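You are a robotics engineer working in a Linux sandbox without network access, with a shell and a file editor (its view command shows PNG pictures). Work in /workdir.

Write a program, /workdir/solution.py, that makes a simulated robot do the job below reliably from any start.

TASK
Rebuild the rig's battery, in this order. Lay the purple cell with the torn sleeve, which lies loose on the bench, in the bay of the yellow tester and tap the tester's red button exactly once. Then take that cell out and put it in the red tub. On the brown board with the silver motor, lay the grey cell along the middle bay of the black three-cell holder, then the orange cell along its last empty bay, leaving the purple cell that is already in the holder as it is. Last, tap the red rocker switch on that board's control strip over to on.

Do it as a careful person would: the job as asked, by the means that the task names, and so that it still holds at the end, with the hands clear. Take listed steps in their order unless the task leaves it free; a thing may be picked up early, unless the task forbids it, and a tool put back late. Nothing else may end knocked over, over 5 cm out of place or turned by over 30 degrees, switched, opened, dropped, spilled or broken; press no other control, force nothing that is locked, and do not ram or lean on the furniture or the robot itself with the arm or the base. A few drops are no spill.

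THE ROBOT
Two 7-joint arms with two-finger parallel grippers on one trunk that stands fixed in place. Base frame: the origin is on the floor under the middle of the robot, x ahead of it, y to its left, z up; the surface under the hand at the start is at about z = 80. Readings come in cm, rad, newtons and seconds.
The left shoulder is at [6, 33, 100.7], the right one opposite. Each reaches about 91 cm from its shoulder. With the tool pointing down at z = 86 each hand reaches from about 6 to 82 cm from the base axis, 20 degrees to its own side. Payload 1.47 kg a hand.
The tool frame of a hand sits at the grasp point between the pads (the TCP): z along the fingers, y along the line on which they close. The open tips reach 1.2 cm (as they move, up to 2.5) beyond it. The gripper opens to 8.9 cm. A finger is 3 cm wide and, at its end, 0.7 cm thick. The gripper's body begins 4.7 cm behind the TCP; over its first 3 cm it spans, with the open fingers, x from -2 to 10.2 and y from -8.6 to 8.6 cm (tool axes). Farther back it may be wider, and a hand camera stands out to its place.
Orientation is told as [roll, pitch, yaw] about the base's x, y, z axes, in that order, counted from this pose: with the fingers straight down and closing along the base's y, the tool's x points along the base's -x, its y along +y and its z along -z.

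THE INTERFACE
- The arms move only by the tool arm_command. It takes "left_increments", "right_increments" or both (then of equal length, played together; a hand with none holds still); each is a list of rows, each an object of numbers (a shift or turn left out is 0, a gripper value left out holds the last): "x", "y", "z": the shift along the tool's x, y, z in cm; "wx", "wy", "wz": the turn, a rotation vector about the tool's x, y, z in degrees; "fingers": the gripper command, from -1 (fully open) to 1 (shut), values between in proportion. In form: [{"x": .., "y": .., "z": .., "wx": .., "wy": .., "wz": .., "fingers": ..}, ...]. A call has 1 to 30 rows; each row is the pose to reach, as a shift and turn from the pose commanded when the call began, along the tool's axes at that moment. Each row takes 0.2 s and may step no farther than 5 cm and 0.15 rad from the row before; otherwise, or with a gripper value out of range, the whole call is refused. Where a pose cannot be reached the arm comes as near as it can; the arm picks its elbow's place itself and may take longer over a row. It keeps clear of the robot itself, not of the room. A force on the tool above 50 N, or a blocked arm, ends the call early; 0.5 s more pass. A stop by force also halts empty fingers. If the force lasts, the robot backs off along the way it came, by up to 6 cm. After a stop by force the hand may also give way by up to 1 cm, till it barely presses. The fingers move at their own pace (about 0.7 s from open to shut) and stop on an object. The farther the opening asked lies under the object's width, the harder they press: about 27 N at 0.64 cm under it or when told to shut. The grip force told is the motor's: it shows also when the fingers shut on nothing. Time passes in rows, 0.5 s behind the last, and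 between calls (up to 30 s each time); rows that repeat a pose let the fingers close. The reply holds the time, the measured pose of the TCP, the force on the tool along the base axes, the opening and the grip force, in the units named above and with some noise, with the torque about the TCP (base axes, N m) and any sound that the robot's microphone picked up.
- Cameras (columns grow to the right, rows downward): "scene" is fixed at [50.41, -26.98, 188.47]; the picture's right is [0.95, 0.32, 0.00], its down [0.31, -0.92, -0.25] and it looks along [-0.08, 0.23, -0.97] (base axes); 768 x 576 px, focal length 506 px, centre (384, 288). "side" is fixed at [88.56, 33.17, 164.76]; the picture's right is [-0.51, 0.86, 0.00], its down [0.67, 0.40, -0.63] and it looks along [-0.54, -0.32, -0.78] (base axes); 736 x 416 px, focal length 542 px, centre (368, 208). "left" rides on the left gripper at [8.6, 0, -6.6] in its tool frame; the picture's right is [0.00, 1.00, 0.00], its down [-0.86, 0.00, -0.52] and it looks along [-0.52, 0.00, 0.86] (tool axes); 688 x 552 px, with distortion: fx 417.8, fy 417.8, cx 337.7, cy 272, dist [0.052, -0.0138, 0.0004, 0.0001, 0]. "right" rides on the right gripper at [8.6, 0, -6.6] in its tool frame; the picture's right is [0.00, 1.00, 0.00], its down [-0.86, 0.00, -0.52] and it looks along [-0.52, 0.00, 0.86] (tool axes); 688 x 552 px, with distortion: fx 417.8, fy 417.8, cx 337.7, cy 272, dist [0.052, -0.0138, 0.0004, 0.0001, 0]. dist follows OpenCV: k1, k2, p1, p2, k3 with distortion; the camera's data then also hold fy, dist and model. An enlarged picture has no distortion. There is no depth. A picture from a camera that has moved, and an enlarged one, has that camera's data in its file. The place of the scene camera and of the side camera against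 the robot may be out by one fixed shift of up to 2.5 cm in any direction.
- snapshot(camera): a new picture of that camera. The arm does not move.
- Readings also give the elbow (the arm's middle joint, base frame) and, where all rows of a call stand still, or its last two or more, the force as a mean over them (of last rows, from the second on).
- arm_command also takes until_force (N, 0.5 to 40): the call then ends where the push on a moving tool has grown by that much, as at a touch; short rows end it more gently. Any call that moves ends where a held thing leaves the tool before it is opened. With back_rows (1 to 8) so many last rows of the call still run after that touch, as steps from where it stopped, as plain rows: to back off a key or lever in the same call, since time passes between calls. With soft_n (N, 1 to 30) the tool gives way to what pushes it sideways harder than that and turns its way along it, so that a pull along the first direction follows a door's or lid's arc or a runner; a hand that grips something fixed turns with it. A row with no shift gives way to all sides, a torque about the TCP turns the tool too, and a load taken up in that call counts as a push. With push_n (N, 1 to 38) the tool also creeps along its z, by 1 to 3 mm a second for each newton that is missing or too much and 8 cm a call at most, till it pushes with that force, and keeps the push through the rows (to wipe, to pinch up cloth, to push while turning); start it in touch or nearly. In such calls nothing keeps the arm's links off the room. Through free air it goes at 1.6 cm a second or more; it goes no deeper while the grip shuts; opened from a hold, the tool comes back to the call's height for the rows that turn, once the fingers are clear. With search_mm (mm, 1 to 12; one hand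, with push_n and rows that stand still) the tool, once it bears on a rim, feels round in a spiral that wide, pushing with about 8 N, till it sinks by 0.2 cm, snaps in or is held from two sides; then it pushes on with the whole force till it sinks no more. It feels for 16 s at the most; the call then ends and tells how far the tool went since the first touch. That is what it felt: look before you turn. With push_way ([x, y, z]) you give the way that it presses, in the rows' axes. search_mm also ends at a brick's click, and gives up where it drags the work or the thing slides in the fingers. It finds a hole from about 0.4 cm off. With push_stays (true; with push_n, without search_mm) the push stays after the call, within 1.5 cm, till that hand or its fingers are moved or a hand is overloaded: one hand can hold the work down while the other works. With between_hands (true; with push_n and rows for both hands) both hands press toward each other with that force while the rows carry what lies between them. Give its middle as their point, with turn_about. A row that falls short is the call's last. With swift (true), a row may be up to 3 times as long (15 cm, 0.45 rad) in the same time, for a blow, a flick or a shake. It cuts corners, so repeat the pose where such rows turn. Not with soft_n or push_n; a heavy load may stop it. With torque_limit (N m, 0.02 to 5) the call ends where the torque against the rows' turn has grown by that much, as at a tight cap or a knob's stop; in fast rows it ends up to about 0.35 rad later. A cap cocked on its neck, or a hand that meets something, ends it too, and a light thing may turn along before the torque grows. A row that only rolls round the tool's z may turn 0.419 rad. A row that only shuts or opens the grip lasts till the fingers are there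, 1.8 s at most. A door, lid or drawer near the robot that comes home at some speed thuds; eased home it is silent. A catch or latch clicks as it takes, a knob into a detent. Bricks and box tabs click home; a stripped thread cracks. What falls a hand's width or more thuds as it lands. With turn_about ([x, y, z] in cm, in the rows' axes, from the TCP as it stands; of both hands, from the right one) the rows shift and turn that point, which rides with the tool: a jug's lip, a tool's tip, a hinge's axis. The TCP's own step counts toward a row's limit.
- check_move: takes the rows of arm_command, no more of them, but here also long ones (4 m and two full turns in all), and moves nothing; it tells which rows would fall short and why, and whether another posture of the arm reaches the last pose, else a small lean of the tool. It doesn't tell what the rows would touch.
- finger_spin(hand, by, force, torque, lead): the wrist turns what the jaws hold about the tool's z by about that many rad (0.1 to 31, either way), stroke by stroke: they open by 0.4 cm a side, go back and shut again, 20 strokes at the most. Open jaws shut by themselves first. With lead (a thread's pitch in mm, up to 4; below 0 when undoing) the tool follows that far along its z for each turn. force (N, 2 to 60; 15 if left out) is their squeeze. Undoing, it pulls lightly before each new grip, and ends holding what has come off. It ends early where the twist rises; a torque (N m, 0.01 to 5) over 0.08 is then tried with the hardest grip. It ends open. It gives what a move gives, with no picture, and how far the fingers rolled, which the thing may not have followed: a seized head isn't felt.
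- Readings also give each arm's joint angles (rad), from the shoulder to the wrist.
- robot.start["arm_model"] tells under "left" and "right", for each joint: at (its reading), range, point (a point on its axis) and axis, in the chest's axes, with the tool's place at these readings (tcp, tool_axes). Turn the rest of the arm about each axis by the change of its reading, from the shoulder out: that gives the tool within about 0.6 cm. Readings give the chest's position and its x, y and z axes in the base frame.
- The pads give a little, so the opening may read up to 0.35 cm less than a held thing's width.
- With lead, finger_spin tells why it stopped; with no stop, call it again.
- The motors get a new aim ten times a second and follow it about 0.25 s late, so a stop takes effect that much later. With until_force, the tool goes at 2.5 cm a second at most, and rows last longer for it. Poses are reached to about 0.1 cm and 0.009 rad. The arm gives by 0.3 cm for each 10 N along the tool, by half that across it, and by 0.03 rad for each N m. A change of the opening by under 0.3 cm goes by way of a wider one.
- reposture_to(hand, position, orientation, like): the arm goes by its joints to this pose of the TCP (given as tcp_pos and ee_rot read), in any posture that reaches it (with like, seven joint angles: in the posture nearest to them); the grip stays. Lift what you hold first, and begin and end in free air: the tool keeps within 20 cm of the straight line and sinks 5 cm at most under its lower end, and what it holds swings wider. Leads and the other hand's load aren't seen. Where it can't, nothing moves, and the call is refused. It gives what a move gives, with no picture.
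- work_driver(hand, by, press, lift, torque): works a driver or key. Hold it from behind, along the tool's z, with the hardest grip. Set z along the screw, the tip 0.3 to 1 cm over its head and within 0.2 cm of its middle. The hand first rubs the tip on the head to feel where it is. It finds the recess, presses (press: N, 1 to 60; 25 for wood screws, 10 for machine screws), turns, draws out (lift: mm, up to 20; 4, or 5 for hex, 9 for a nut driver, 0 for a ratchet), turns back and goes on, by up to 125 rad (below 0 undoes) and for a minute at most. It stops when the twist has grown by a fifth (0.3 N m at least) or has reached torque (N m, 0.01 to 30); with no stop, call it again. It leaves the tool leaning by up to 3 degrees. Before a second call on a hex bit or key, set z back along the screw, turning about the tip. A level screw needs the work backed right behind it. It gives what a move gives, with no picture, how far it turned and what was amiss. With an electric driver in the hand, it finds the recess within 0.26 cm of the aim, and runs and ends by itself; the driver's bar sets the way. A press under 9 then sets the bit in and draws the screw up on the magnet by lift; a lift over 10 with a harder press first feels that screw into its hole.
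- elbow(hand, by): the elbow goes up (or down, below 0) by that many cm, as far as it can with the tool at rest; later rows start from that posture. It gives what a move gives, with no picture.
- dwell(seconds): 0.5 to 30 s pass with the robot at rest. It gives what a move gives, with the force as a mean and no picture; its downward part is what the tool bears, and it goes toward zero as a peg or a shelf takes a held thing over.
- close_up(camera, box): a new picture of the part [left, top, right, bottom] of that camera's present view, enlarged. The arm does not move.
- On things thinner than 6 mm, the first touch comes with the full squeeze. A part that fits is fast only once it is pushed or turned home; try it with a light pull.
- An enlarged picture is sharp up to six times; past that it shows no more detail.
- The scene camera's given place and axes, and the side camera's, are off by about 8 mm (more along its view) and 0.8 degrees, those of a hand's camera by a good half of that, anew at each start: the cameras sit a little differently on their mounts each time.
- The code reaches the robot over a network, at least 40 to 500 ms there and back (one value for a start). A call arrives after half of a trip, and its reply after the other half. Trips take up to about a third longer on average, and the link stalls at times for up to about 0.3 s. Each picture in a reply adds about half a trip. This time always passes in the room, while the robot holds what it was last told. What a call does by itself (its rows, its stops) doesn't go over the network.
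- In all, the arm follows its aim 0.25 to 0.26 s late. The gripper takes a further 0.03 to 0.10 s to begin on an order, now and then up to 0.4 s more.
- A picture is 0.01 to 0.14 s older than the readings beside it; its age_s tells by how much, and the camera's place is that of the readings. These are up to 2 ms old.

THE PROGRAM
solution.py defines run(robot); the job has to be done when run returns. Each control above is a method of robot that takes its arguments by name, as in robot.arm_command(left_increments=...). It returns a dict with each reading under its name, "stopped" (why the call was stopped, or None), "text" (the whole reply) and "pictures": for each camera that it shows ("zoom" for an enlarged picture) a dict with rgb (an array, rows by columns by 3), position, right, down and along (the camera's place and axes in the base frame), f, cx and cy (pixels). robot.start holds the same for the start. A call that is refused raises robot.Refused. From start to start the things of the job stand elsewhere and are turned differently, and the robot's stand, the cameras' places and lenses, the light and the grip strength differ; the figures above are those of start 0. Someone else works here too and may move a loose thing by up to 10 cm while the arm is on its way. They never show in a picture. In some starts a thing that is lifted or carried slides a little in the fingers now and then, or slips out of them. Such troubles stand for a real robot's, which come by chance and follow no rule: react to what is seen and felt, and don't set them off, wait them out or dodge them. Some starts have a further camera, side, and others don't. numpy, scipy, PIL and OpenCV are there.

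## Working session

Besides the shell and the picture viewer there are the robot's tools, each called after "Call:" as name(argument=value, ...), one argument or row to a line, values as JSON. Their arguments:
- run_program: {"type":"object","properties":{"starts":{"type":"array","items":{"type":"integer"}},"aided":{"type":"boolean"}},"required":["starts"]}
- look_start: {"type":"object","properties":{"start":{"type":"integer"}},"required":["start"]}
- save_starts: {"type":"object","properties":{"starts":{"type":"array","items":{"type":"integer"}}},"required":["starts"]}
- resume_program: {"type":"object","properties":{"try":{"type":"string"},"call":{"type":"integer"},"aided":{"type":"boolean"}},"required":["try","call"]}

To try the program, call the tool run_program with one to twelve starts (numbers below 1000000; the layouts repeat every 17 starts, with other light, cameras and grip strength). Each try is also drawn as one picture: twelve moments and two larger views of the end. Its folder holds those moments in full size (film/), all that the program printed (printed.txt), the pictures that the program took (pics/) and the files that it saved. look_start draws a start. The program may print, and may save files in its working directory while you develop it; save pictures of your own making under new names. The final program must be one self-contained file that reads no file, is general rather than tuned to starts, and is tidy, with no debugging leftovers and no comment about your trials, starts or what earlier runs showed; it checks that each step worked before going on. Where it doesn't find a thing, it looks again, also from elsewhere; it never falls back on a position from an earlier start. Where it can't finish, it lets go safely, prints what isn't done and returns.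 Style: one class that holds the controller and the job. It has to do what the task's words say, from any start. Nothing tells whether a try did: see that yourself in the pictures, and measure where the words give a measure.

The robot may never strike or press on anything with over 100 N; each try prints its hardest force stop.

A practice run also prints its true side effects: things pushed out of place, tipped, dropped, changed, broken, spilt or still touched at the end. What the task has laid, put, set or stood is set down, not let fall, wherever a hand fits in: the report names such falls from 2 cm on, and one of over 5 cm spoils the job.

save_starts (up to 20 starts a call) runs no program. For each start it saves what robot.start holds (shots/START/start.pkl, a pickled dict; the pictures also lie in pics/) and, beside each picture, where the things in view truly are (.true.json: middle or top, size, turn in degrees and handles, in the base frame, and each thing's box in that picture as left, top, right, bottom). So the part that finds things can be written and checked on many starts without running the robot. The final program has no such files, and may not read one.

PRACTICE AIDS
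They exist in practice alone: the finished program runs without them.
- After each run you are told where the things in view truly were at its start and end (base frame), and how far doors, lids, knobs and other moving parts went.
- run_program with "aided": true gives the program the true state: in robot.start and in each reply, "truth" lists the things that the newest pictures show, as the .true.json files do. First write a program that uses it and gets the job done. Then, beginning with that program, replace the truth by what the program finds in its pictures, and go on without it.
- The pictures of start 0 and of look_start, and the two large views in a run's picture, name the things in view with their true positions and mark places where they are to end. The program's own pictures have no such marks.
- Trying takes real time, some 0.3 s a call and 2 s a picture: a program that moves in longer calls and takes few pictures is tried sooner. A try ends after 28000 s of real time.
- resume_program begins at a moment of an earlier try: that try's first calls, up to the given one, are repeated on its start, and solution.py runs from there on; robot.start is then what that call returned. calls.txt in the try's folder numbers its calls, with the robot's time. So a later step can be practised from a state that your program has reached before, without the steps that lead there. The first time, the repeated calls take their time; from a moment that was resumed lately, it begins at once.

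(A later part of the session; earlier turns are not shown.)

```bash
cd /workdir/runs; grep -v "^      [sl]" 028_start7/trace.txt | tail -n 26 | cut -c1-150 | grep -v "press\|touch"; echo; grep -v "^      [sl]" 028_start4/trace.txt | grep -A100 "slip of grey" | grep -v None | cut -c1-150; grep -c None 028_start4/trace.txt; grep -B12 -A3 "out of reach" 028_start4/trace.txt | tail -8 | cut -c1-120; tail -4 028_start4/cells.txt
```

```text
[278s #30 r] home_in tub -> {centre=[ 39.57 -43.91  80.  ] yaw=64.17 score=1.60}
[290s #31 r] look_down_on grey cell -> {centre=[28.63 -6.3  80.92] yaw=45.92 outline=0.32 ring=0.68 score=2.72}
[304s #32 l] home_in grey cell 3.20 -> {centre=[28.42 -6.09 80.92] yaw=42.93 outline=0.37 ring=0.83 score=2.74}
[317s #32 l] pick_up grey cell -> True
Setback (injected) slip of grey cell at [54.67  2.02 87.83]
Setback: the grey cell slipped out of the fingers
        F [-0.5  0.2  0.7] [54.64, 2.08, 90.01] ['heard: thud']
[342s #33 l] look_down_on grey cell -> None
[358s #34 r] look_down_on grey cell -> None
[379s #39 r] look_down_on grey cell -> None
[387s #40 r] look_down_on grey cell -> None
[409s #42 r] look_down_on grey cell -> None
[421s #43 l] look_down_on grey cell -> None
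[453s #46 r] look_down_on grey cell -> None
[464s #47 r] look_down_on grey cell -> None
[497s #50 r] look_down_on grey cell -> None
Setback: the right arm stopped: out of reach
[531s #52 l] look_down_on grey cell -> None
[546s #53 r] look_down_on grey cell -> {centre=[ 76.19 -27.35  83.02] yaw=-178.28 outline=0.50 ring=0.64 score=2.47}
Setback: a place is out of the right arm's reach
Setback: a place is out of the right arm's reach
Setback: a place is out of the right arm's reach
Setback: a place is out of the right arm's reach
Setback: a place is out of the right arm's reach
Not done: lay the grey cell in the middle bay; lay the orange cell in the last bay; switch the rocker on
cpu 147

Setback (injected) slip of grey cell at [72.06 -2.1  87.03]
        F [ 0.3  0.4 -0.6] [72.07, -2.06, 86.98] ['heard: thud, thud']
Setback: the grey cell slipped out of the fingers
Setback: the grey cell is nowhere to be seen
Setback: the grey cell is nowhere to be seen
Setback: the grey cell is nowhere to be seen
Setback: the grey cell is nowhere to be seen
Setback: the grey cell is nowhere to be seen
Setback: the right arm stopped: out of reach
Not done: lay the grey cell in the middle bay; lay the orange cell in the last bay; switch the rocker on
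cpu 450
52
[1292s #138 l] look_down_on grey cell -> None
[1314s #140 r] look_down_on grey cell -> None
[1350s #144 r] look_down_on grey cell -> None
Setback: the grey cell is nowhere to be seen
[1379s #150 l] look_down_on grey cell -> None
Setback: the right arm stopped: out of reach
Not done: lay the grey cell in the middle bay; lay the orange cell in the last bay; switch the rocker on
cpu 450
c447 1407.2s l tcp [ 34.06  43.93 107.92] gap 8.89 F [0.5 0.1 0.1]
c448 1409.8s r tcp [ 18.65 -29.77 101.26] gap 8.88 F [0.4 0.5 0.5]
c449 1410.9s r tcp [ 18.69 -29.79 101.29] gap 8.88 F [ 0.5 -0.2 -0.5]
c450 1412.7s r tcp [ 26.41 -37.06 104.68] gap 8.88 F [-0.2 -0.2 -0.5]
```

```bash
cd /workdir/dev; ls; cat mk.sh; wc -l s1_base.py s2_see.py s3_job.py; cat s1_base.py
```

```text
base.py
common.py
e1.py
e10.py
e2.py
e3.py
e4.py
e5.py
e6.py
e7.py
e8.py
e9.py
ef.py
full.py
g0.png
g1.png
g2.png
h1.py
h10.py
h11.py
h12.py
h2.py
h3.py
h4.py
h5.py
h6.py
h7.py
h8.py
h9.py
held.pkl
hook.py
inj.py
inj2.py
inj3.py
kin.py
lg.py
m8.npy
m8cam.npy
m8r.npy
m8tcp.npy
mk.sh
mv.py
o.png
p1_vision.py
q.py
s1_base.py
s2_see.py
s2_see_v1.py
s3_job.py
s3_job_v1.py
sfm.py
t1.py
t2.py
t3.py
t4.py
t5.py
t6.py
t7.py
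t8.py
t_lamp.py
u1.py
u2.py
u3.py
u4.py
v.png
v2.png
v3.png
x1.py
#!/bin/bash
cd /workdir/dev; cat s1_base.py s2_see.py s3_job.py > full.py
if [ "$1" = final ]; then cp full.py ../solution.py; else cat full.py hook.py $1 > ../solution.py; fi
python3 -m pyflakes full.py 2>/dev/null; python3 -c "import ast;ast.parse(open('../solution.py').read())"
  246 s1_base.py
  275 s2_see.py
  639 s3_job.py
 1160 total
"""Tests the torn cell, bins it, refills the battery holder and switches the load on.

Lengths are in cm, angles in rad, forces in N, places in the robot's base frame.
"""
import itertools
from functools import partial
from types import SimpleNamespace as Record

import cv2
import numpy as np
from scipy import ndimage
from scipy.optimize import least_squares
from scipy.spatial.transform import Rotation

UP = np.array([0.0, 0.0, 1.0])
BENCH = 80.0
WORK_AREA = (np.array([14.0, -72.0]), np.array([88.0, 58.0]))

# The arms: which way y points outward, and how far the wrist, behind the tool, reaches.
OUTWARD = {"left": 1, "right": -1}
WRIST, WRIST_REACH = 26.0, 71.0
CRUISE_HEIGHT, CARRY_HEIGHT, SURVEY_HEIGHT = BENCH + 10.0, BENCH + 7.9, BENCH + 28.0
# Places for a wide look, the first also for rest: x, y outward, and the side of the camera.
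LOOKOUTS = ((34, 44, 1), (36, 12, 1), (40, 32, -1), (58, 22, 1), (40, 2, -1))

# The hand, in tool axes.
TOOL_DOWN = np.diag([-1.0, 1.0, -1.0])
CAMERA_IN_TOOL = np.array([8.65, 0.0, -6.63])
CAMERA_AXES = Rotation.from_euler("zy", [np.pi / 2, -0.543]).as_matrix()
FULL_OPENING, GRASP_OPENING, PRESS_OPENING = 8.9, 3.2, 0.9
TIP, FINGER_HALF_WIDTH = 2.48, 1.5

TORN, GREY, ORANGE = "torn cell", "grey cell", "orange cell"
SLEEVES = {TORN: "purple", GREY: "grey", ORANGE: "orange"}

# An 18650 cell: the black ring lies this far from the middle, toward the plus end.
RADIUS, HALF_LENGTH, RING = 0.92, 3.25, 2.68
CELL_BOX = (-2.6, 2.6, -0.6, 0.6)
# A cell is held toward its minus end and by the very fingertips, to clear a bay's walls.
GRIP_SHIFT, GRIP_DEPTH = 0.7, 2.26
LAY_TILT, LEVER_SHIFT = 0.16, 1.7
# From the tool's point to the axis of a cell under the fingertips, at PRESS_OPENING.
PRESS_DEPTH = 3.16

# The tester: x runs from the middle of its bay toward plus, y toward the display.
TESTER_DISPLAY = (-1.29, 3.69, 2.66, 5.135, 1.93)
TESTER_STRIP = (-3.09, 3.09, -0.39, 0.39, 1.3)
TESTER_BUTTON = np.array([-2.9, 3.9, 2.55])
TESTER_SEAT = np.array([0.22, 0.0, 2.22])
TESTER_WALL = 2.1

# The board, from the cell in the holder: x toward its plus end, y toward the empty bays.
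HOLDER_HEIGHT, BAY_PITCH, BAY_STAGGER = 1.4, 1.97, 0.48
BOARD_FRONT = 16.5
ROCKER_HINT = np.array([22.6, 11.9, 0.0])
ROCKER_HEIGHT = 2.55

TUB_LENGTH, TUB_WIDTH, TUB_HEIGHT = 11.0, 9.0, 4.0

# Hue in degrees, and the least saturation.
COLOURS = {"purple": (245, 300, 0.28), "orange": (12, 33, 0.62), "yellow": (33, 56, 0.55),
           "red": (-18, 14, 0.42), "brown": (22, 48, 0.3), "green": (62, 165, 0.25)}


def heading(yaw):
    return np.array([np.cos(yaw), np.sin(yaw), 0.0])


def bearing(vector):
    return np.arctan2(vector[1], vector[0])


def wrapped(angle):
    return (angle + np.pi) % (2 * np.pi) - np.pi


def turn(axis, angle):
    return Rotation.from_rotvec(np.asarray(axis, float) * angle).as_matrix()


def twist(start, end):
    """The rotation vector from one set of axes to another, in the first."""
    return Rotation.from_matrix(start.T @ end).as_rotvec()


def at_height(place, height):
    return np.array([place[0], place[1], height])


def on(thing, points):
    """Points given in a thing's own axes, in the base frame."""
    return np.asarray(points) @ turn(UP, thing.yaw).T + thing.centre


def span(a, b):
    """The level distance between two places."""
    return float(np.hypot(a[0] - b[0], a[1] - b[1]))


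def upright(yaw):
    """Tool axes with the fingers down and the camera on the side that yaw points to."""
    return turn(UP, yaw + np.pi) @ TOOL_DOWN


def leaning(axes, toward, angle):
    """These tool axes, leant so that the fingers point toward a level direction."""
    return turn(np.cross(toward, UP), angle) @ axes


def project(view, points):
    """The pixels (column, row) at which a view shows these points."""
    local = (points - view.eye) @ view.axes
    flat = local[..., :2] / np.maximum(local[..., 2:], 1e-3)
    r2 = np.minimum((flat ** 2).sum(-1, keepdims=True), 2.0)
    k1, k2, p1, p2 = view.dist[:4]
    x, y = flat[..., :1], flat[..., 1:]
    skew = np.concatenate([2 * p1 * x * y + p2 * (r2 + 2 * x * x),
                           2 * p2 * x * y + p1 * (r2 + 2 * y * y)], -1)
    return (flat * (1 + k1 * r2 + k2 * r2 * r2) + skew) * view.focal + view.centre


def mounted(view, mount):
    """The view as it is if its camera sits off its given place by this shift and turn."""
    return Record(**{**vars(view), "eye": view.given_eye + view.given_axes @ mount[:3],
                     "axes": view.given_axes @ turn(mount[3:], 1)})


def sample(image, pixels):
    pixels = pixels.astype(np.float32)
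    return cv2.remap(image, pixels[..., 0], pixels[..., 1], cv2.INTER_LINEAR,
                     borderMode=cv2.BORDER_REPLICATE)


def in_picture(view, pixels):
    return ((pixels >= 0) & (pixels <= np.array(view.rgb.shape[1::-1]) - 1)).all(-1)


def plan_view(view, height, pitch, around=None, reach=None):
    """The picture laid out flat at a height above the bench: all of it, or round a thing."""
    low, high = (around.centre[:2] - reach, around.centre[:2] + reach) if around else WORK_AREA
    grid = np.meshgrid(*(np.arange(a, b, pitch) for a, b in zip(low, high)), indexing="ij")
    places = np.dstack(grid + (np.full_like(grid[0], BENCH + height),))
    pixels = project(view, places)
    seen = in_picture(view, pixels)
    rgb = sample(cv2.GaussianBlur(view.rgb, (0, 0), 0.8), pixels) * seen[..., None]
    hue, saturation, value = cv2.split(cv2.cvtColor(rgb, cv2.COLOR_RGB2HSV))
    return Record(places=places, pitch=pitch, seen=seen, hue=hue, saturation=saturation,
                  value=value)


def coloured(plan, colour):
    """Where a plan view shows this colour. A value of 1 is as bright as the bench."""
    if colour == "bench":
        return (plan.saturation < 0.2) & (plan.value > 0.55)
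    if colour == "grey":
        size = int(3.6 / plan.pitch)
        ground = ndimage.grey_closing(plan.value, size=(size, size))
        return ((plan.saturation < 0.24) & (plan.value > 0.22)
                & (plan.value < 0.86 * np.maximum(ground, 0.9)))
    low, high, saturation = COLOURS[colour]
    return (((plan.hue - low) % 360 < high - low) & (plan.saturation > saturation)
            & (plan.value > 0.14))


def share(plan, mask, origin, yaw, box):
    """The part of a box (x from, x to, y from, y to, in a thing's axes) that the mask fills."""
    local = (plan.places - origin) @ turn(UP, yaw)
    inside = ((local[..., 0] > box[0]) & (local[..., 0] < box[1]) & (local[..., 1] > box[2])
              & (local[..., 1] < box[3]) & plan.seen)
    return float(mask[inside].mean()) if inside.any() else 0.0


def blobs(plan, mask, least, most):
    """The patches of a mask with an area in these bounds, each as its smallest rectangle."""
    count, labels, stats, _ = cv2.connectedComponentsWithStats(mask.astype(np.uint8))
    rim = ndimage.binary_dilation(~plan.seen, border_value=1)
    for label in range(1, count):
        area = stats[label, cv2.CC_STAT_AREA] * plan.pitch ** 2
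        if least < area < most:
            places = plan.places[labels == label]
            middle, size, angle = cv2.minAreaRect(places[:, :2].astype(np.float32))
            yield Record(centre=np.array([*middle, places[0, 2]]), area=area, length=max(size),
                         width=min(size), yaw=np.radians(angle + 90 * (size[1] > size[0])),
                         whole=not rim[labels == label].any())


def contour_evidence(view, outline, reach):
    """How much the picture looks like an outline, across each of its points.

    An outline is a list of (points, kind): an "edge" is a step in colour, a "line" a dark stroke.
    """
    offsets = np.arange(-reach, reach + 0.01, 0.5)
    pixels, normals, evidence = [], [], []
    for points, kind in outline:
        at = project(view, points)
        along = np.gradient(at, axis=0)
        along /= np.linalg.norm(along, axis=1, keepdims=True) + 1e-9
        across = along[:, ::-1] * [1, -1]
        rays = at[:, None] + offsets[:, None] * across[:, None]
        profile = np.mean([sample(view.log, rays + side * along[:, None])
                           for side in (-1.5, 0, 1.5)], axis=0)
        if kind == "edge":
            slope = ndimage.gaussian_filter1d(profile, 1.6, axis=1, order=1, mode="nearest")
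            strength = np.linalg.norm(slope, axis=2) / 0.06
        else:
            blur = max(2.0, 0.07 * view.focal / np.linalg.norm(points[0] - view.eye))
            bend = ndimage.gaussian_filter1d(profile.mean(2), blur, axis=1, order=2, mode="nearest")
            strength = np.maximum(bend, 0) * blur ** 2 / 0.04
        pixels.append(at)
        normals.append(across)
        evidence.append(strength / (1 + strength) * in_picture(view, rays))
    return np.concatenate(pixels), np.concatenate(normals), np.concatenate(evidence), offsets


def outline_pixels(view, outline):
    return project(view, np.concatenate([points for points, _ in outline]))


def align(view, shape, guess, leeway, pull=0.0):
    """The values near a guess at which the outline shape(values, view) fits the picture best.

    Searches ever finer grids, and also gives each part's evidence, from 0 to 1, at the best fit.
    """
    values, leeway = np.array(guess, float), np.array(leeway, float)
    steps = 15 if len(values) < 4 else 9
    grid = np.array(list(itertools.product(np.linspace(-1, 1, steps), repeat=len(values))))
    for scale in (1.0, 0.5, 0.25, 0.1, 0.04):
        trials = grid * leeway * scale
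        outline = shape(values, view)
        slopes = np.stack([outline_pixels(view, shape(values + nudge * 0.01, view))
                           - outline_pixels(view, outline) for nudge in np.diag(leeway)]) * 100
        reach = np.ceil(min(90, np.linalg.norm(slopes, axis=2).sum(0).max() * scale)) + 6
        _, normals, evidence, offsets = contour_evidence(view, outline, reach)
        slopes = (slopes * normals).sum(2)
        coarseness = np.median(np.abs(slopes).max(0)) * scale * 2 / (steps - 1)
        evidence = ndimage.maximum_filter1d(evidence, 1 + 2 * int(coarseness), axis=1)
        at = np.clip((grid * scale @ slopes + reach) * 2, 0, len(offsets) - 1.001)
        index, point = at.astype(int), np.arange(len(evidence))
        scores = evidence[point, index] * (1 - at + index) + evidence[point, index + 1] * (at - index)
        strain = (((values + trials - guess) / leeway) ** 2 * pull).sum(1)
        best = np.argmax(scores.mean(1) - strain)
        values += trials[best]
    parts = np.split(scores[best], np.cumsum([len(points) for points, _ in outline])[:-1])
    return values, np.array([part.mean() for part in parts])
```

```bash
cd /workdir/dev; cat s2_see.py
```

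```text
def cell_outline(centre, plus, eye):
    """Both flanks, the plus end, the minus end and the ring of a cell."""
    toward = eye - centre - (eye - centre) @ plus * plus
    distance = np.linalg.norm(toward)
    toward, side = toward / distance, np.cross(plus, toward / distance)

    def surface(along, around, radius=RADIUS):
        along, around = (part[:, None] for part in np.broadcast_arrays(along, around))
        return centre + along * plus + radius * (np.cos(around) * toward + np.sin(around) * side)

    graze = np.arccos(RADIUS / distance)
    outline = [(surface(np.linspace(-2.9, 2.5, 16), sign * graze), "edge") for sign in (1, -1)]
    for end in (1, -1):
        face_shows = end * (eye - centre) @ plus > HALF_LENGTH
        arc = np.linspace(-0.9, 0.9, 10) + np.pi * face_shows
        outline.append((surface(end * (HALF_LENGTH - 0.06), arc, RADIUS - 0.06), "edge"))
    return outline + [(surface(RING, np.linspace(-1.1, 1.1, 20)), "line")]


def fit_cell(view, centre, yaws, slack):
    """A level cell near this place and one of these yaws, which point to its plus end."""
    def shape(values, view):
        return cell_outline(np.array([*values[:2], centre[2]]), heading(values[2]), view.eye)

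    fits = [align(view, shape, [*centre[:2], yaw], [slack, slack, 0.2 * slack]) for yaw in yaws]
    values, parts = max(fits, key=lambda fit: fit[1].mean() + fit[1][4] / 4)
    return Record(centre=np.array([*values[:2], centre[2]]), yaw=wrapped(values[2]),
                  outline=parts[:4].mean(), ring=parts[4], score=parts.mean() + parts[4] / 2)


def cell_candidates(plan, colour):
    """Places where a plan view shows a cell-sized bar of this colour, the likeliest first."""
    mask = coloured(plan, colour).astype(np.float32)
    half = int(5 / plan.pitch)
    x, y = np.mgrid[-half:half + 1, -half:half + 1] * plan.pitch
    yaws = np.arange(0, np.pi, np.pi / 24)
    scores = []
    for yaw in yaws:
        along = np.abs(x * np.cos(yaw) + y * np.sin(yaw))
        across = np.abs(y * np.cos(yaw) - x * np.sin(yaw))
        zones = [(along < 3.1) & (across < 0.8), (along < 3.3) & (np.abs(across - 1.75) < 0.4),
                 (np.abs(along - 4.3) < 0.4) & (across < 1.0)]
        kernel = sum(weight * zone / zone.sum() for weight, zone in zip((1, -0.7, -0.5), zones))
        scores.append(cv2.filter2D(mask, -1, kernel.astype(np.float32)))
    score, which = np.max(scores, axis=0), np.argmax(scores, axis=0)
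    for _ in range(7):
        at = np.unravel_index(score.argmax(), score.shape)
        if score[at] < 0.36:
            return
        yield Record(centre=plan.places[at], yaw=yaws[which[at]], fill=float(score[at]))
        score[np.linalg.norm(plan.places - plan.places[at], axis=2) < 3] = 0


def see_loose_cells(colour, view, near=None, reach=None, fallen=False):
    """Cells of this colour that lie on the bare bench or, if one has fallen, on anything low.

    Shadows and clutter look much like a cell, so a doubtful one has to show its ring.
    A cell's room is the direction in which the bench beside it is bare, if there is one.
    """
    least_ring = (0.0, 0.45, 0.6)[fallen + (colour == "grey" and near is not None)]
    spread = (-0.25, 0.0, 0.25) if near else (0.0,)
    for height in (0.0, 0.7, 1.4, 2.1) if fallen else (0.0,):
        plan = plan_view(view, height + RADIUS, 0.16, near, reach)
        bench, sleeve = coloured(plan, "bench") | coloured(plan, "grey"), coloured(plan, colour)
        bars = list(cell_candidates(plan, colour))
        if near:
            bars.append(Record(centre=at_height(near.centre, BENCH + height + RADIUS), yaw=near.yaw))
        for bar in bars:
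            left, right = (share(plan, bench, bar.centre, bar.yaw, (-4, 4, *side))
                           for side in ((1.5, 4.2), (-4.2, -1.5)))
            bare = max(left, right) > 0.75
            if fallen or bare:
                yaws = [bar.yaw + flip + off for flip in (0, np.pi) for off in spread]
                cell = fit_cell(view, bar.centre, yaws, 0.8)
                filled = share(plan, sleeve, cell.centre, cell.yaw, CELL_BOX)
                if (cell.outline > 0.27 and cell.ring >= least_ring
                        and filled > (0.8 if fallen else 0.45)):
                    cell.score += (filled if near else bar.fill) + min(left, right) - 0.05 * height
                    cell.on_bench = bare and height == 0
                    cell.room = bar.yaw + np.copysign(np.pi / 2, left - right) if bare else None
                    yield cell


def lies_in(colour, view, bay):
    """Whether a cell of this colour lies along a bay, on its lips or in its seat.

    The gloss of an empty bay looks grey, so the grey cell has to show its ring.
    """
    for centre in (bay.centre, bay.centre + 0.7 * UP):
        plan = plan_view(view, centre[2] - BENCH, 0.1, bay, 5.0)
        cell = fit_cell(view, centre, (bay.yaw,), 0.5)
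        filled = share(plan, coloured(plan, colour), cell.centre, cell.yaw, CELL_BOX)
        if filled > 0.7 and (colour != "grey" or cell.ring > 0.4):
            return True
    return False


def see_holders(view, near=None, reach=None, last=None):
    """The purple cell at the back of the black holder, with its other bays on the left of it.

    A held cell may hide the board, so a holder that was seen before is known by its cell alone.
    """
    plan = plan_view(view, HOLDER_HEIGHT, 0.16, near, reach)
    bench, brown = coloured(plan, "bench"), coloured(plan, "brown")
    for bar in cell_candidates(plan, "purple"):
        def left(yaw, mask, *across):
            return share(plan, mask, bar.centre, yaw, (-3.5, 3.5, *across))

        def likeness(yaw):
            if last:
                return np.cos(yaw - last.yaw)
            return left(yaw, brown, 6.0, 8.0) - 2 * left(yaw, brown, 1.3, 4.4)

        yaw = max(bar.yaw, bar.yaw + np.pi, key=likeness)
        on_board = (left(yaw, brown, 6.0, 8.0) > 0.25 and left(yaw, brown, 1.3, 2.6) < 0.15
                    and left(yaw, bench, 5.5, 7.0) < 0.3)
        if on_board or (last and likeness(yaw) > 0.8):
            cell = fit_cell(view, bar.centre, (yaw,), 0.6)
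            if cell.outline > 0.36 and (near is None or (cell.ring > 0.3 and bar.fill > 0.6)):
                cell.score += bar.fill + likeness(yaw)
                yield cell


def see_held_cell(view, way):
    """The cell between the fingers, from a view in tool axes. way is the sign of its plus end's x."""
    def plus(pitch):
        return np.array([way * np.cos(pitch), 0.0, np.sin(pitch)])

    def shape(values, view):
        return cell_outline(np.array([values[0], 0.0, values[1]]), plus(values[2]), view.eye)

    fits = [align(view, shape, [way * GRIP_SHIFT + slide, GRIP_DEPTH, 0.0], [0.6, 0.4, 0.16],
                  pull=[0.0, 0.12, 0.12]) for slide in (0.0, -1.0, 1.0)]
    values, parts = max(fits, key=lambda fit: fit[1].mean())
    return Record(centre=np.array([values[0], 0.0, values[1]]), plus=plus(values[2]),
                  pitch=values[2], score=parts.mean())


def rectangle(x0, x1, y0, y1, z):
    corners = np.array([[x0, y0, z], [x1, y0, z], [x1, y1, z], [x0, y1, z], [x0, y0, z]])
    return [a + np.linspace(0.08, 0.92, 14)[:, None] * (b - a) for a, b in zip(corners, corners[1:])]


def tester_at(values):
    """The tester at x, y and yaw, and perhaps a height above the bench."""
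    return Record(centre=np.array([*values[:2], BENCH + sum(values[3:])]), yaw=values[2])


def tester_outline(values, view=None, with_bay=True):
    sides = rectangle(*TESTER_DISPLAY) + (rectangle(*TESTER_STRIP) if with_bay else [])
    return [(on(tester_at(values), side), "edge") for side in sides]


def see_testers(view, near=None, reach=None):
    """The yellow tester, known by its red button, its case and its display."""
    plan = plan_view(view, TESTER_BUTTON[2] - 0.2, 0.12, near, reach)
    yellow = coloured(plan, "yellow").astype(np.float32)
    yaws = np.radians(np.arange(0, 360, 3))
    display = partial(tester_outline, with_bay=False)
    for button in blobs(plan, coloured(plan, "red"), 0.4, 3.0):
        scores = 0
        for weight, (x0, x1, y0, y1) in ((1, (-4.2, 4.2, -1.0, 6.4)), (-0.5, (-1.1, 3.5, 2.9, 4.9))):
            points = np.mgrid[x0:x1:24j, y0:y1:24j, :1].reshape(3, -1).T - TESTER_BUTTON
            turned = np.stack([points @ turn(UP, yaw).T for yaw in yaws]) + button.centre
            at = (turned - plan.places[0, 0])[..., 1::-1] / plan.pitch
            scores = scores + weight * sample(yellow, at).mean(1)
        if scores.max() > 0.33:
            yaw = yaws[scores.argmax()]
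            origin = button.centre - turn(UP, yaw) @ TESTER_BUTTON
            values, _ = align(view, display, [*origin[:2], yaw], [0.7, 0.7, 0.18])
            _, parts = align(view, display, [*values, 0.0], [0.5, 0.5, 0.04, 1.2])
            if parts.mean() > 0.55 and parts.min() > 0.25:
                yield Record(**vars(tester_at(values)), score=parts.mean() + scores.max())


def shows_result(view, tester):
    """Whether the tester's display is lit and has digits, not dashes, in its result field."""
    plan = plan_view(view, TESTER_DISPLAY[4], 0.03, tester, 7.0)
    lit = coloured(plan, "green")
    if share(plan, lit, tester.centre, tester.yaw, (-1.0, 3.4, 3.0, 4.9)) < 0.6:
        return False
    ink = np.clip(0.9 - plan.value / np.percentile(plan.value[lit], 75), 0, 1)
    return share(plan, ink, tester.centre, tester.yaw, (1.7, 3.3, 4.05, 4.8)) > 0.06


def tub_outline(values, view):
    """The tub's rim, and its edge against the bench: the foot of a wall that faces the camera."""
    tub = Record(centre=np.array([*values[:2], BENCH]), yaw=values[2])
    outline = []
    for side in rectangle(-TUB_LENGTH / 2, TUB_LENGTH / 2, -TUB_WIDTH / 2, TUB_WIDTH / 2, 0.0):
        foot, rim = on(tub, side), on(tub, side + TUB_HEIGHT * UP)
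        faces = (view.eye - foot.mean(0)) @ (foot.mean(0) - tub.centre) > 0
        outline += [(rim, "edge"), (foot if faces else rim, "edge")]
    return outline


def see_tubs(view, near=None, reach=None):
    plan = plan_view(view, TUB_HEIGHT, 0.2, near, reach)
    red = ndimage.binary_closing(coloured(plan, "red"), iterations=2)
    for blob in blobs(plan, red, 35, 200):
        misfit = abs(blob.length - TUB_LENGTH) + abs(blob.width - TUB_WIDTH)
        if blob.length > TUB_WIDTH - 0.5 and blob.width > TUB_WIDTH - 2.0 and misfit < 8:
            fits = [align(view, tub_outline, [*blob.centre[:2], blob.yaw + quarter], [1.6, 1.6, 0.15])
                    for quarter in (0.0, np.pi / 2)]
            values, parts = max(fits, key=lambda fit: fit[1].mean())
            yield Record(centre=np.array([*values[:2], BENCH]), yaw=values[2],
                         score=1 + parts.mean() - misfit / 16)


def see_rockers(view, near, reach):
    """The red rocker in its dark strip; yaw runs from one of its sides to the other."""
    plan = plan_view(view, ROCKER_HEIGHT, 0.06, near, reach)
    dark = (plan.saturation < 0.35) & (plan.value < 0.62)
    red = ndimage.binary_opening(ndimage.binary_fill_holes(coloured(plan, "red")), iterations=3)
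    for blob in blobs(plan, red, 1.2, 4.5):
        strip = min(share(plan, dark, blob.centre, blob.yaw, (-0.9, 0.9, *side))
                    for side in ((1.0, 1.5), (-1.5, -1.0)))
        if blob.whole and 1.5 < blob.length < 2.9 and 0.85 < blob.width < 1.8 and strip > 0.5:
            yield Record(centre=blob.centre, yaw=blob.yaw, score=strip)


def lamp_is_lit(view, rocker):
    """Whether the lamp beside the rocker shines: it then has a wide green halo."""
    plan = plan_view(view, ROCKER_HEIGHT - 0.3, 0.03, rocker, 2.6)
    return (coloured(plan, "green") & (plan.value > 0.42)).sum() * plan.pitch ** 2 > 0.15


def camera_mount(views, testers):
    """How a hand camera sits off its given place, from several views of the empty tester.

    Also gives the tester's place and the share of its edge points that agree with the result.
    """
    marks = []
    for view, tester in zip(views, testers):
        values, _ = align(view, tester_outline, [*tester.centre[:2], tester.yaw, 0.0],
                          [0.5, 0.5, 0.05, 1.0])
        pixels, normals, evidence, offsets = contour_evidence(view, tester_outline(values), 5)
        weights = np.maximum(evidence - 0.8 * evidence.max(1, keepdims=True), 0) + 1e-9
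        found = pixels + normals * (weights @ offsets / weights.sum(1))[:, None]
        marks.append((found, normals, evidence.max(1) > 0.5))

    def misses(values):
        outline = tester_outline(values[6:])
        return np.concatenate([
            ((outline_pixels(mounted(view, values[:6]), outline) - found) * normals).sum(1)[clear]
            for view, (found, normals, clear) in zip(views, marks)])

    def cost(values, tolerance):
        miss = misses(values) / tolerance
        return np.concatenate([np.sign(miss) * np.sqrt(np.log1p(miss ** 2)) * tolerance,
                               values[:3] / 0.35, values[3:6] / 0.005, values[9:] / 0.04])

    values = np.r_[np.zeros(6), testers[0].centre[:2], testers[0].yaw, 0.0]
    for tolerance in (8.0, 2.0, 0.8):
        values = least_squares(cost, values, x_scale="jac", args=(tolerance,)).x
    return values[:6], tester_at(values[6:9]), float(np.mean(np.abs(misses(values)) < 1.2))


def make_view(picture, white):
    """A picture with the bench as its white, and its camera's data."""
    u, _, vt = np.linalg.svd(np.column_stack([picture[key] for key in ("right", "down", "along")]))
    rgb = picture["rgb"].astype(np.float32) / white
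    eye = np.array(picture["position"], float)
    return Record(rgb=rgb, log=np.log(rgb + 0.2), eye=eye, axes=u @ vt, given_eye=eye,
                  given_axes=u @ vt, focal=picture["f"], dist=picture.get("dist", np.zeros(5)),
                  centre=np.array([picture["cx"], picture["cy"]]) - 0.5)


def bench_white(picture):
    pixels = picture["rgb"].reshape(-1, 3).astype(np.float32)
    brightest = pixels.max(1)
    plain = pixels[(np.ptp(pixels, axis=1) < 0.3 * brightest) & (brightest > 70)]
    return np.median(plain, axis=0)
```

```bash
cd /workdir/dev; sed -n 1,330p s3_job.py
```

```text
def facing(thing, way):
    """The yaw of a hand whose camera is at a thing's plus end (way 1) or minus end (way -1)."""
    return thing.yaw + (way < 0) * np.pi


def tester_bay(tester):
    """rest: how high over its seat a held cell is when the fingertips land beside the bay.

    stand: the place over which the hand leaves its camera a free view of the bay's landmark.
    """
    return Record(centre=on(tester, TESTER_SEAT), yaw=tester.yaw, rest=0.1, lean=0.0,
                  stand=on(tester, [0, -1.0, 0]))


def holder_bay(index, holder):
    """The cells alternate in direction. A slight lean takes one finger over the neighbour."""
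    odd = index % 2
    return Record(centre=on(holder, [-BAY_STAGGER * odd, BAY_PITCH * index, 0.0]),
                  yaw=holder.yaw + np.pi * odd, rest=0.8, lean=0.18,
                  stand=on(holder, [-0.5, 4.8, 0]))


def best_of(things):
    return max(things, key=lambda thing: thing.score, default=None)


class BatteryJob:
    """The controller and the job. One hand works at a time while the other rests aside.

    A step that goes wrong raises RuntimeError, and is begun again with empty hands.
    """

    def __init__(self, robot):
        start = robot.start
        self.robot, self.reading = robot, start
        self.aim = {hand: self.pose(hand) for hand in OUTWARD}
        self.shoulder = {hand: np.dot(start["arm_model"][hand]["point"][0], start["chest axes"])
                         + start["chest position"] for hand in OUTWARD}
        self.whites = {camera: bench_white(picture) for camera, picture in start["pictures"].items()}
        self.overview = [make_view(picture, self.whites[camera])
                         for camera, picture in start["pictures"].items()]
        self.mounts, self.eye_errors = {}, {hand: [] for hand in OUTWARD}
        self.finders = {"tester": see_testers, "holder": self.see_holders, "tub": see_tubs}
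        self.finders.update({cell: partial(self.see_cells, cell) for cell in (TORN, GREY, ORANGE)})
        # Where things were last seen, where they are likely to be, and where they were lost.
        self.known, self.leads, self.doubts = {}, {}, []
        # Places on the bench that a cell was taken from, and the cells let go in a bay.
        self.clearings, self.laid = [], set()
        self.hand = self.held = self.view = None
        self.tapped = False

    # Moving

    def pose(self, hand):
        axes = Rotation.from_euler("xyz", self.reading[f"{hand}_ee_rot"]).as_matrix() @ TOOL_DOWN
        return np.array(self.reading[f"{hand}_tcp_pos"], float), axes

    def opening(self):
        return self.reading[f"{self.hand}_finger_gap"]

    def wrist(self, hand, place, yaw):
        """About where the last joint stands when the hand is at this place and yaw."""
        return wrapped(OUTWARD[hand] * (yaw - bearing(place - self.shoulder[hand])))

    def easier_way(self, *things):
        """The end of these things at which the camera leaves the wrist the most room."""
        return min((1, -1), key=lambda way: max(
            abs(self.wrist(self.hand, thing.centre, facing(thing, way))) for thing in things))

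    def reaches(self, hand, place, axes):
        return np.linalg.norm(place - WRIST * axes[:, 2] - self.shoulder[hand]) < WRIST_REACH

    def nearer_hand(self, place):
        return min(OUTWARD, key=lambda hand: span(place, self.shoulder[hand]))

    def play(self, poses, opening=None, **options):
        """One call through these poses. Tells whether it ended at a touch that was asked for."""
        origin, frame = self.aim[self.hand]
        rows = []
        for place, axes in poses:
            values = np.r_[(place - origin) @ frame, np.degrees(twist(frame, axes))]
            rows.append(dict(zip(("x", "y", "z", "wx", "wy", "wz"), values.tolist())))
            if opening is not None:
                rows[-1]["fingers"] = 1 - 2 * opening / FULL_OPENING
        self.reading = self.robot.arm_command(**{f"{self.hand}_increments": rows}, **options)
        trouble = self.reading["stopped"] or ("out of reach" in self.reading["text"] and "out of reach")
        self.aim[self.hand] = self.pose(self.hand) if trouble or "back_rows" in options else poses[-1]
        if self.held and self.opening() < 1.4:
            name, self.held = self.held.name, None
            self.expect(name, self.pose(self.hand)[0])
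            raise RuntimeError(f"the {name} slipped out of the fingers")
        if trouble and not ("until_force" in options and "as was asked" in trouble):
            raise RuntimeError(f"the {self.hand} arm stopped: {trouble}")
        return bool(trouble)

    def move(self, *path, pace=3.0, opening=None, **options):
        """Goes straight from pose to pose, by so many cm a row. Tells whether it ended at a touch."""
        poses = []
        for (start, frame), (end, axes) in zip((self.aim[self.hand], *path), path):
            swing = twist(frame, axes)
            count = int(max(np.linalg.norm(end - start) / pace, np.linalg.norm(swing) / 0.12)) + 1
            poses += [(start + (end - start) * part, frame @ turn(swing, part))
                      for part in np.arange(1, count + 1) / count]
        poses.append(poses[-1])
        return any(self.play(poses[first:first + 24], opening, **options)
                   for first in range(0, len(poses), 24))

    def shift(self, by, **options):
        place, axes = self.aim[self.hand]
        return self.move((place + by, axes), **options)

    def rise(self, height, **options):
        """Goes straight up or down to this height."""
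        return self.shift((height - self.aim[self.hand][0][2]) * UP, **options)

    def set_fingers(self, opening):
        self.play([self.aim[self.hand]] * 4, opening)

    def settle(self, place, axes):
        """Goes to a pose in free air, and makes up for what the arm misses it by."""
        for _ in range(3):
            self.move((place, axes), pace=2.0)
            self.aim[self.hand] = at, frame = self.pose(self.hand)
            if np.abs(at - place).max() < 0.06 and np.abs(twist(frame, axes)).max() < 0.008:
                return

    def touch(self, depth, force):
        """Goes down till the hand meets something, and gives the tool's height there."""
        self.shift(-depth * UP, pace=0.3, until_force=force)
        return self.pose(self.hand)[0][2]

    def travel(self, place, axes, opening=None):
        """Goes over what stands on the bench to a pose, turning the way that the wrist allows."""
        start, frame = self.aim[self.hand]
        level = CARRY_HEIGHT if self.held else CRUISE_HEIGHT
        first, last = (at_height(end, max(end[2], level)) for end in (start, place))
        if not self.reaches(self.hand, last, axes):
            raise RuntimeError(f"a place is out of the {self.hand} arm's reach")
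        shoulder, yaw = self.shoulder[self.hand], bearing(axes[:, 0])
        roll = self.wrist(self.hand, place, yaw) - self.reading[f"{self.hand}_joint angles"][6]
        about = OUTWARD[self.hand] * roll + bearing(place - shoulder) - bearing(start - shoulder)
        total = about + wrapped(yaw - bearing(frame[:, 0]) - about)
        tilt = twist(frame, turn(UP, -total) @ axes)
        count = int(abs(total)) + 1
        path = [(first + (last - first) * part, turn(UP, total * part) @ frame @ turn(tilt, part))
                for part in np.arange(count + 1) / count]
        if opening is not None and start[2] < level - 0.5:
            self.move(path.pop(0))
        self.move(*path, (place, axes), opening=opening)

    def lookout(self, hand, index):
        x, y, side = LOOKOUTS[index]
        place = np.array([x, y * OUTWARD[hand], SURVEY_HEIGHT])
        return place, upright(side * OUTWARD[hand] * np.pi / 2)

    def use(self, hand):
        """Sends the working hand to rest, unless it is this one, and goes on with this one."""
        if self.hand not in (None, hand):
            self.travel(*self.lookout(self.hand, 0))
        self.hand = hand

    def stow(self, hand):
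        """Brings an arm from free air to its resting place, with the elbow up and the wrist free."""
        place, axes = self.lookout(hand, 0)
        swing = -OUTWARD[hand] * bearing(place - self.shoulder[hand])
        posture = [swing, -0.6, 0.0, 2.3, 0.0, 1.4, self.wrist(hand, place, bearing(axes[:, 0]))]
        orientation = Rotation.from_matrix(axes @ TOOL_DOWN).as_euler("xyz")
        self.reading = self.robot.reposture_to(hand=hand, position=place.tolist(),
                                               orientation=orientation.tolist(),
                                               like=[float(angle) for angle in posture])
        self.aim[hand] = self.pose(hand)

    # Looking

    def look(self, camera):
        picture = self.robot.snapshot(camera=camera)["pictures"][camera]
        view = make_view(picture, self.whites[camera])
        if camera in OUTWARD:
            place, axes = self.pose(camera)
            self.eye_errors[camera].append(view.eye - place - axes @ CAMERA_IN_TOOL)
            view.given_eye = view.eye - np.mean(self.eye_errors[camera], axis=0)
            view = mounted(view, self.mounts.get(camera, np.zeros(6)))
        self.view = view
        return view

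    def expect(self, name, place):
        self.leads[name] = Record(centre=at_height(place, BENCH), yaw=0.0, score=9.0)

    def see_cells(self, name, view, near=None, reach=None):
        """Loose cells of this name's colour. The purple one in the holder is not among them."""
        fallen = name in self.leads and near is not None
        return [cell for cell in see_loose_cells(SLEEVES[name], view, near, reach, fallen)
                if name != TORN or span(cell.centre, self.known["holder"].centre) > 8]

    def see_holders(self, view, near=None, reach=None):
        return see_holders(view, near, reach, self.known.get("holder"))

    def look_down_on(self, name, hint):
        """Looks for a thing round the place of a hint, from high above it."""
        outward = bearing(hint.centre - self.shoulder[self.hand])
        yaw = bearing(self.aim[self.hand][1][:, 0])
        yaw = outward + np.clip(wrapped(yaw - outward), -2.0, 2.0)
        over = at_height(hint.centre + 2.5 * heading(yaw), BENCH + 20.0)
        while not self.reaches(self.hand, over, upright(yaw)):
            over -= heading(outward)
        self.travel(over, upright(yaw))
        return best_of(self.finders[name](self.look(self.hand), near=hint, reach=16.0))

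    def survey(self):
        self.use(None)
        return [self.look(camera) for camera in self.whites]

    def wide_views(self):
        """Pictures of the bench: those in hand, then new ones from ever more places."""
        yield self.overview
        self.overview = self.survey()
        yield self.overview
        for hand, index in itertools.product(OUTWARD, range(1, len(LOOKOUTS))):
            self.use(hand)
            self.travel(*self.lookout(hand, index), opening=FULL_OPENING)
            yield [self.look(hand)]

    def locate(self, name):
        """Where a thing was last seen. If that isn't known, follows up hints till one holds."""
        if name in self.known:
            return self.known[name]
        tried = []
        for views in self.wide_views():
            hints = [hint for view in views for hint in self.finders[name](view)]
            hints += [self.leads[name]] if name in self.leads else []
            hints.sort(key=lambda hint: sum(span(hint.centre, place) < 3 for place in self.doubts)
                       - hint.score)
            limit = len(tried) + 2
            for hint in hints:
                hand = self.nearer_hand(hint.centre)
                if (len(tried) < limit and all(span(hint.centre, place) > 4 for place in tried)
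                        and span(hint.centre, self.shoulder[hand]) < (72 if name in SLEEVES else 82)):
                    tried.append(hint.centre)
                    self.use(hand)
                    thing = self.look_down_on(name, hint)
                    if thing:
                        self.known[name] = thing
                        return thing
        raise RuntimeError(f"the {name} is nowhere to be seen")

    def home_in(self, name, viewpoint, opening=None):
        """Goes to viewpoint(thing) till a picture from there shows the thing where it was expected."""
        thing = self.known[name]
        for _ in range(4):
            self.travel(*viewpoint(thing), opening=opening)
            seen = best_of(self.finders[name](self.look(self.hand), near=thing, reach=14.0))
            there = (seen and span(seen.centre, thing.centre) < 1.0
                     and abs(np.sin(seen.yaw - thing.yaw)) < 0.2)
            thing = seen or self.look_down_on(name, thing)
            if not thing:
                break
            self.known[name] = thing
            if there:
                return thing
        self.doubts.append(self.known.pop(name).centre)
        raise RuntimeError(f"lost sight of the {name}")

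    def measure_grip(self):
        """Finds in the last picture how the held cell lies in the fingers."""
        view = Record(**{**vars(self.view), "given_eye": CAMERA_IN_TOOL, "given_axes": CAMERA_AXES})
        grip = see_held_cell(mounted(view, self.mounts[self.hand]), self.held.way)
        if (grip.score < 0.4 or abs(grip.pitch) > 0.09 or abs(grip.centre[2] - GRIP_DEPTH) > 0.28
                or abs(grip.centre[0] - self.held.way * GRIP_SHIFT) > 0.9):
            raise RuntimeError(f"the {self.held.name} lies badly in the fingers")
        return grip

    # Handling cells

    def grip(self):
        """Shuts the fingers, and tells whether they closed on something as thick as a cell."""
        self.set_fingers(0.0)
        return 1.55 < self.opening() < 2.15

    def pick_up(self, name, goal):
        """Takes a loose cell with the hand that suits both it and the place where it is to go.

        Tells whether it lay on the bench, so that the grip is good enough for a bay.
        """
        self.locate("holder")
        cell = self.locate(name)
        self.use(min(OUTWARD, key=lambda hand: max(span(cell.centre, self.shoulder[hand]) + 15,
                                                   span(goal.centre, self.shoulder[hand]))))

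        def viewpoint(cell):
            spot = Record(centre=on(cell, [-GRIP_SHIFT, 0, 0]), yaw=cell.yaw)
            return (at_height(spot.centre, CRUISE_HEIGHT),
                    self.work_axes(spot, self.easier_way(cell, goal), 0.0))

        cell = self.home_in(name, viewpoint, GRASP_OPENING)
        axes = viewpoint(cell)[1]
        grasp = on(cell, [-GRIP_SHIFT, 0, 0 if cell.on_bench else -0.8]) - GRIP_DEPTH * axes[:, 2]
        self.travel(at_height(grasp, BENCH + TUB_HEIGHT + TIP + 0.7), axes)
        landed = self.move((grasp, axes), pace=0.4, until_force=3.0)
        self.settle(self.aim[self.hand][0] + 0.15 * landed * UP, axes)
        if not self.grip():
            if landed and cell.room is not None:
                self.draw_clear(cell)
            raise RuntimeError(f"the fingers did not get round the {name}")
        self.held = Record(name=name, way=self.easier_way(cell, goal))
        del self.known[name]
        if self.leads.pop(name, None) is None:
            self.clearings.append(cell)
        self.rise(CARRY_HEIGHT, pace=1.5)
        return cell.on_bench and not landed

    def draw_clear(self, cell):
        """Takes a cell that lies against something by its ends and draws it out into the open."""
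        across = Record(centre=at_height(cell.centre, BENCH + 2.25), yaw=cell.room)
        grasp, axes = on(across, [1.1, 0, 0]), upright(facing(across, self.easier_way(across)))
        self.travel(at_height(grasp, CARRY_HEIGHT), axes, opening=8.0)
        self.move((grasp, axes), pace=0.4, until_force=3.0)
        self.set_fingers(6.1)
        self.shift(3.0 * heading(cell.room) + 0.2 * UP, pace=0.5)
        self.set_fingers(8.0)

    def set_down(self):
        """Lowers the held cell till it bears on the bench or the tub's floor, and lets it go."""
        self.rise(BENCH + 5.4, pace=0.5, until_force=4.0)
        if self.touch(self.aim[self.hand][0][2] - BENCH - TIP + 0.1, 3.0) > BENCH + 5.0:
            raise RuntimeError(f"something is in the way of the {self.held.name}")
        self.held = None
        self.set_fingers(GRASP_OPENING)
        self.rise(CRUISE_HEIGHT)

    def put_aside(self):
```

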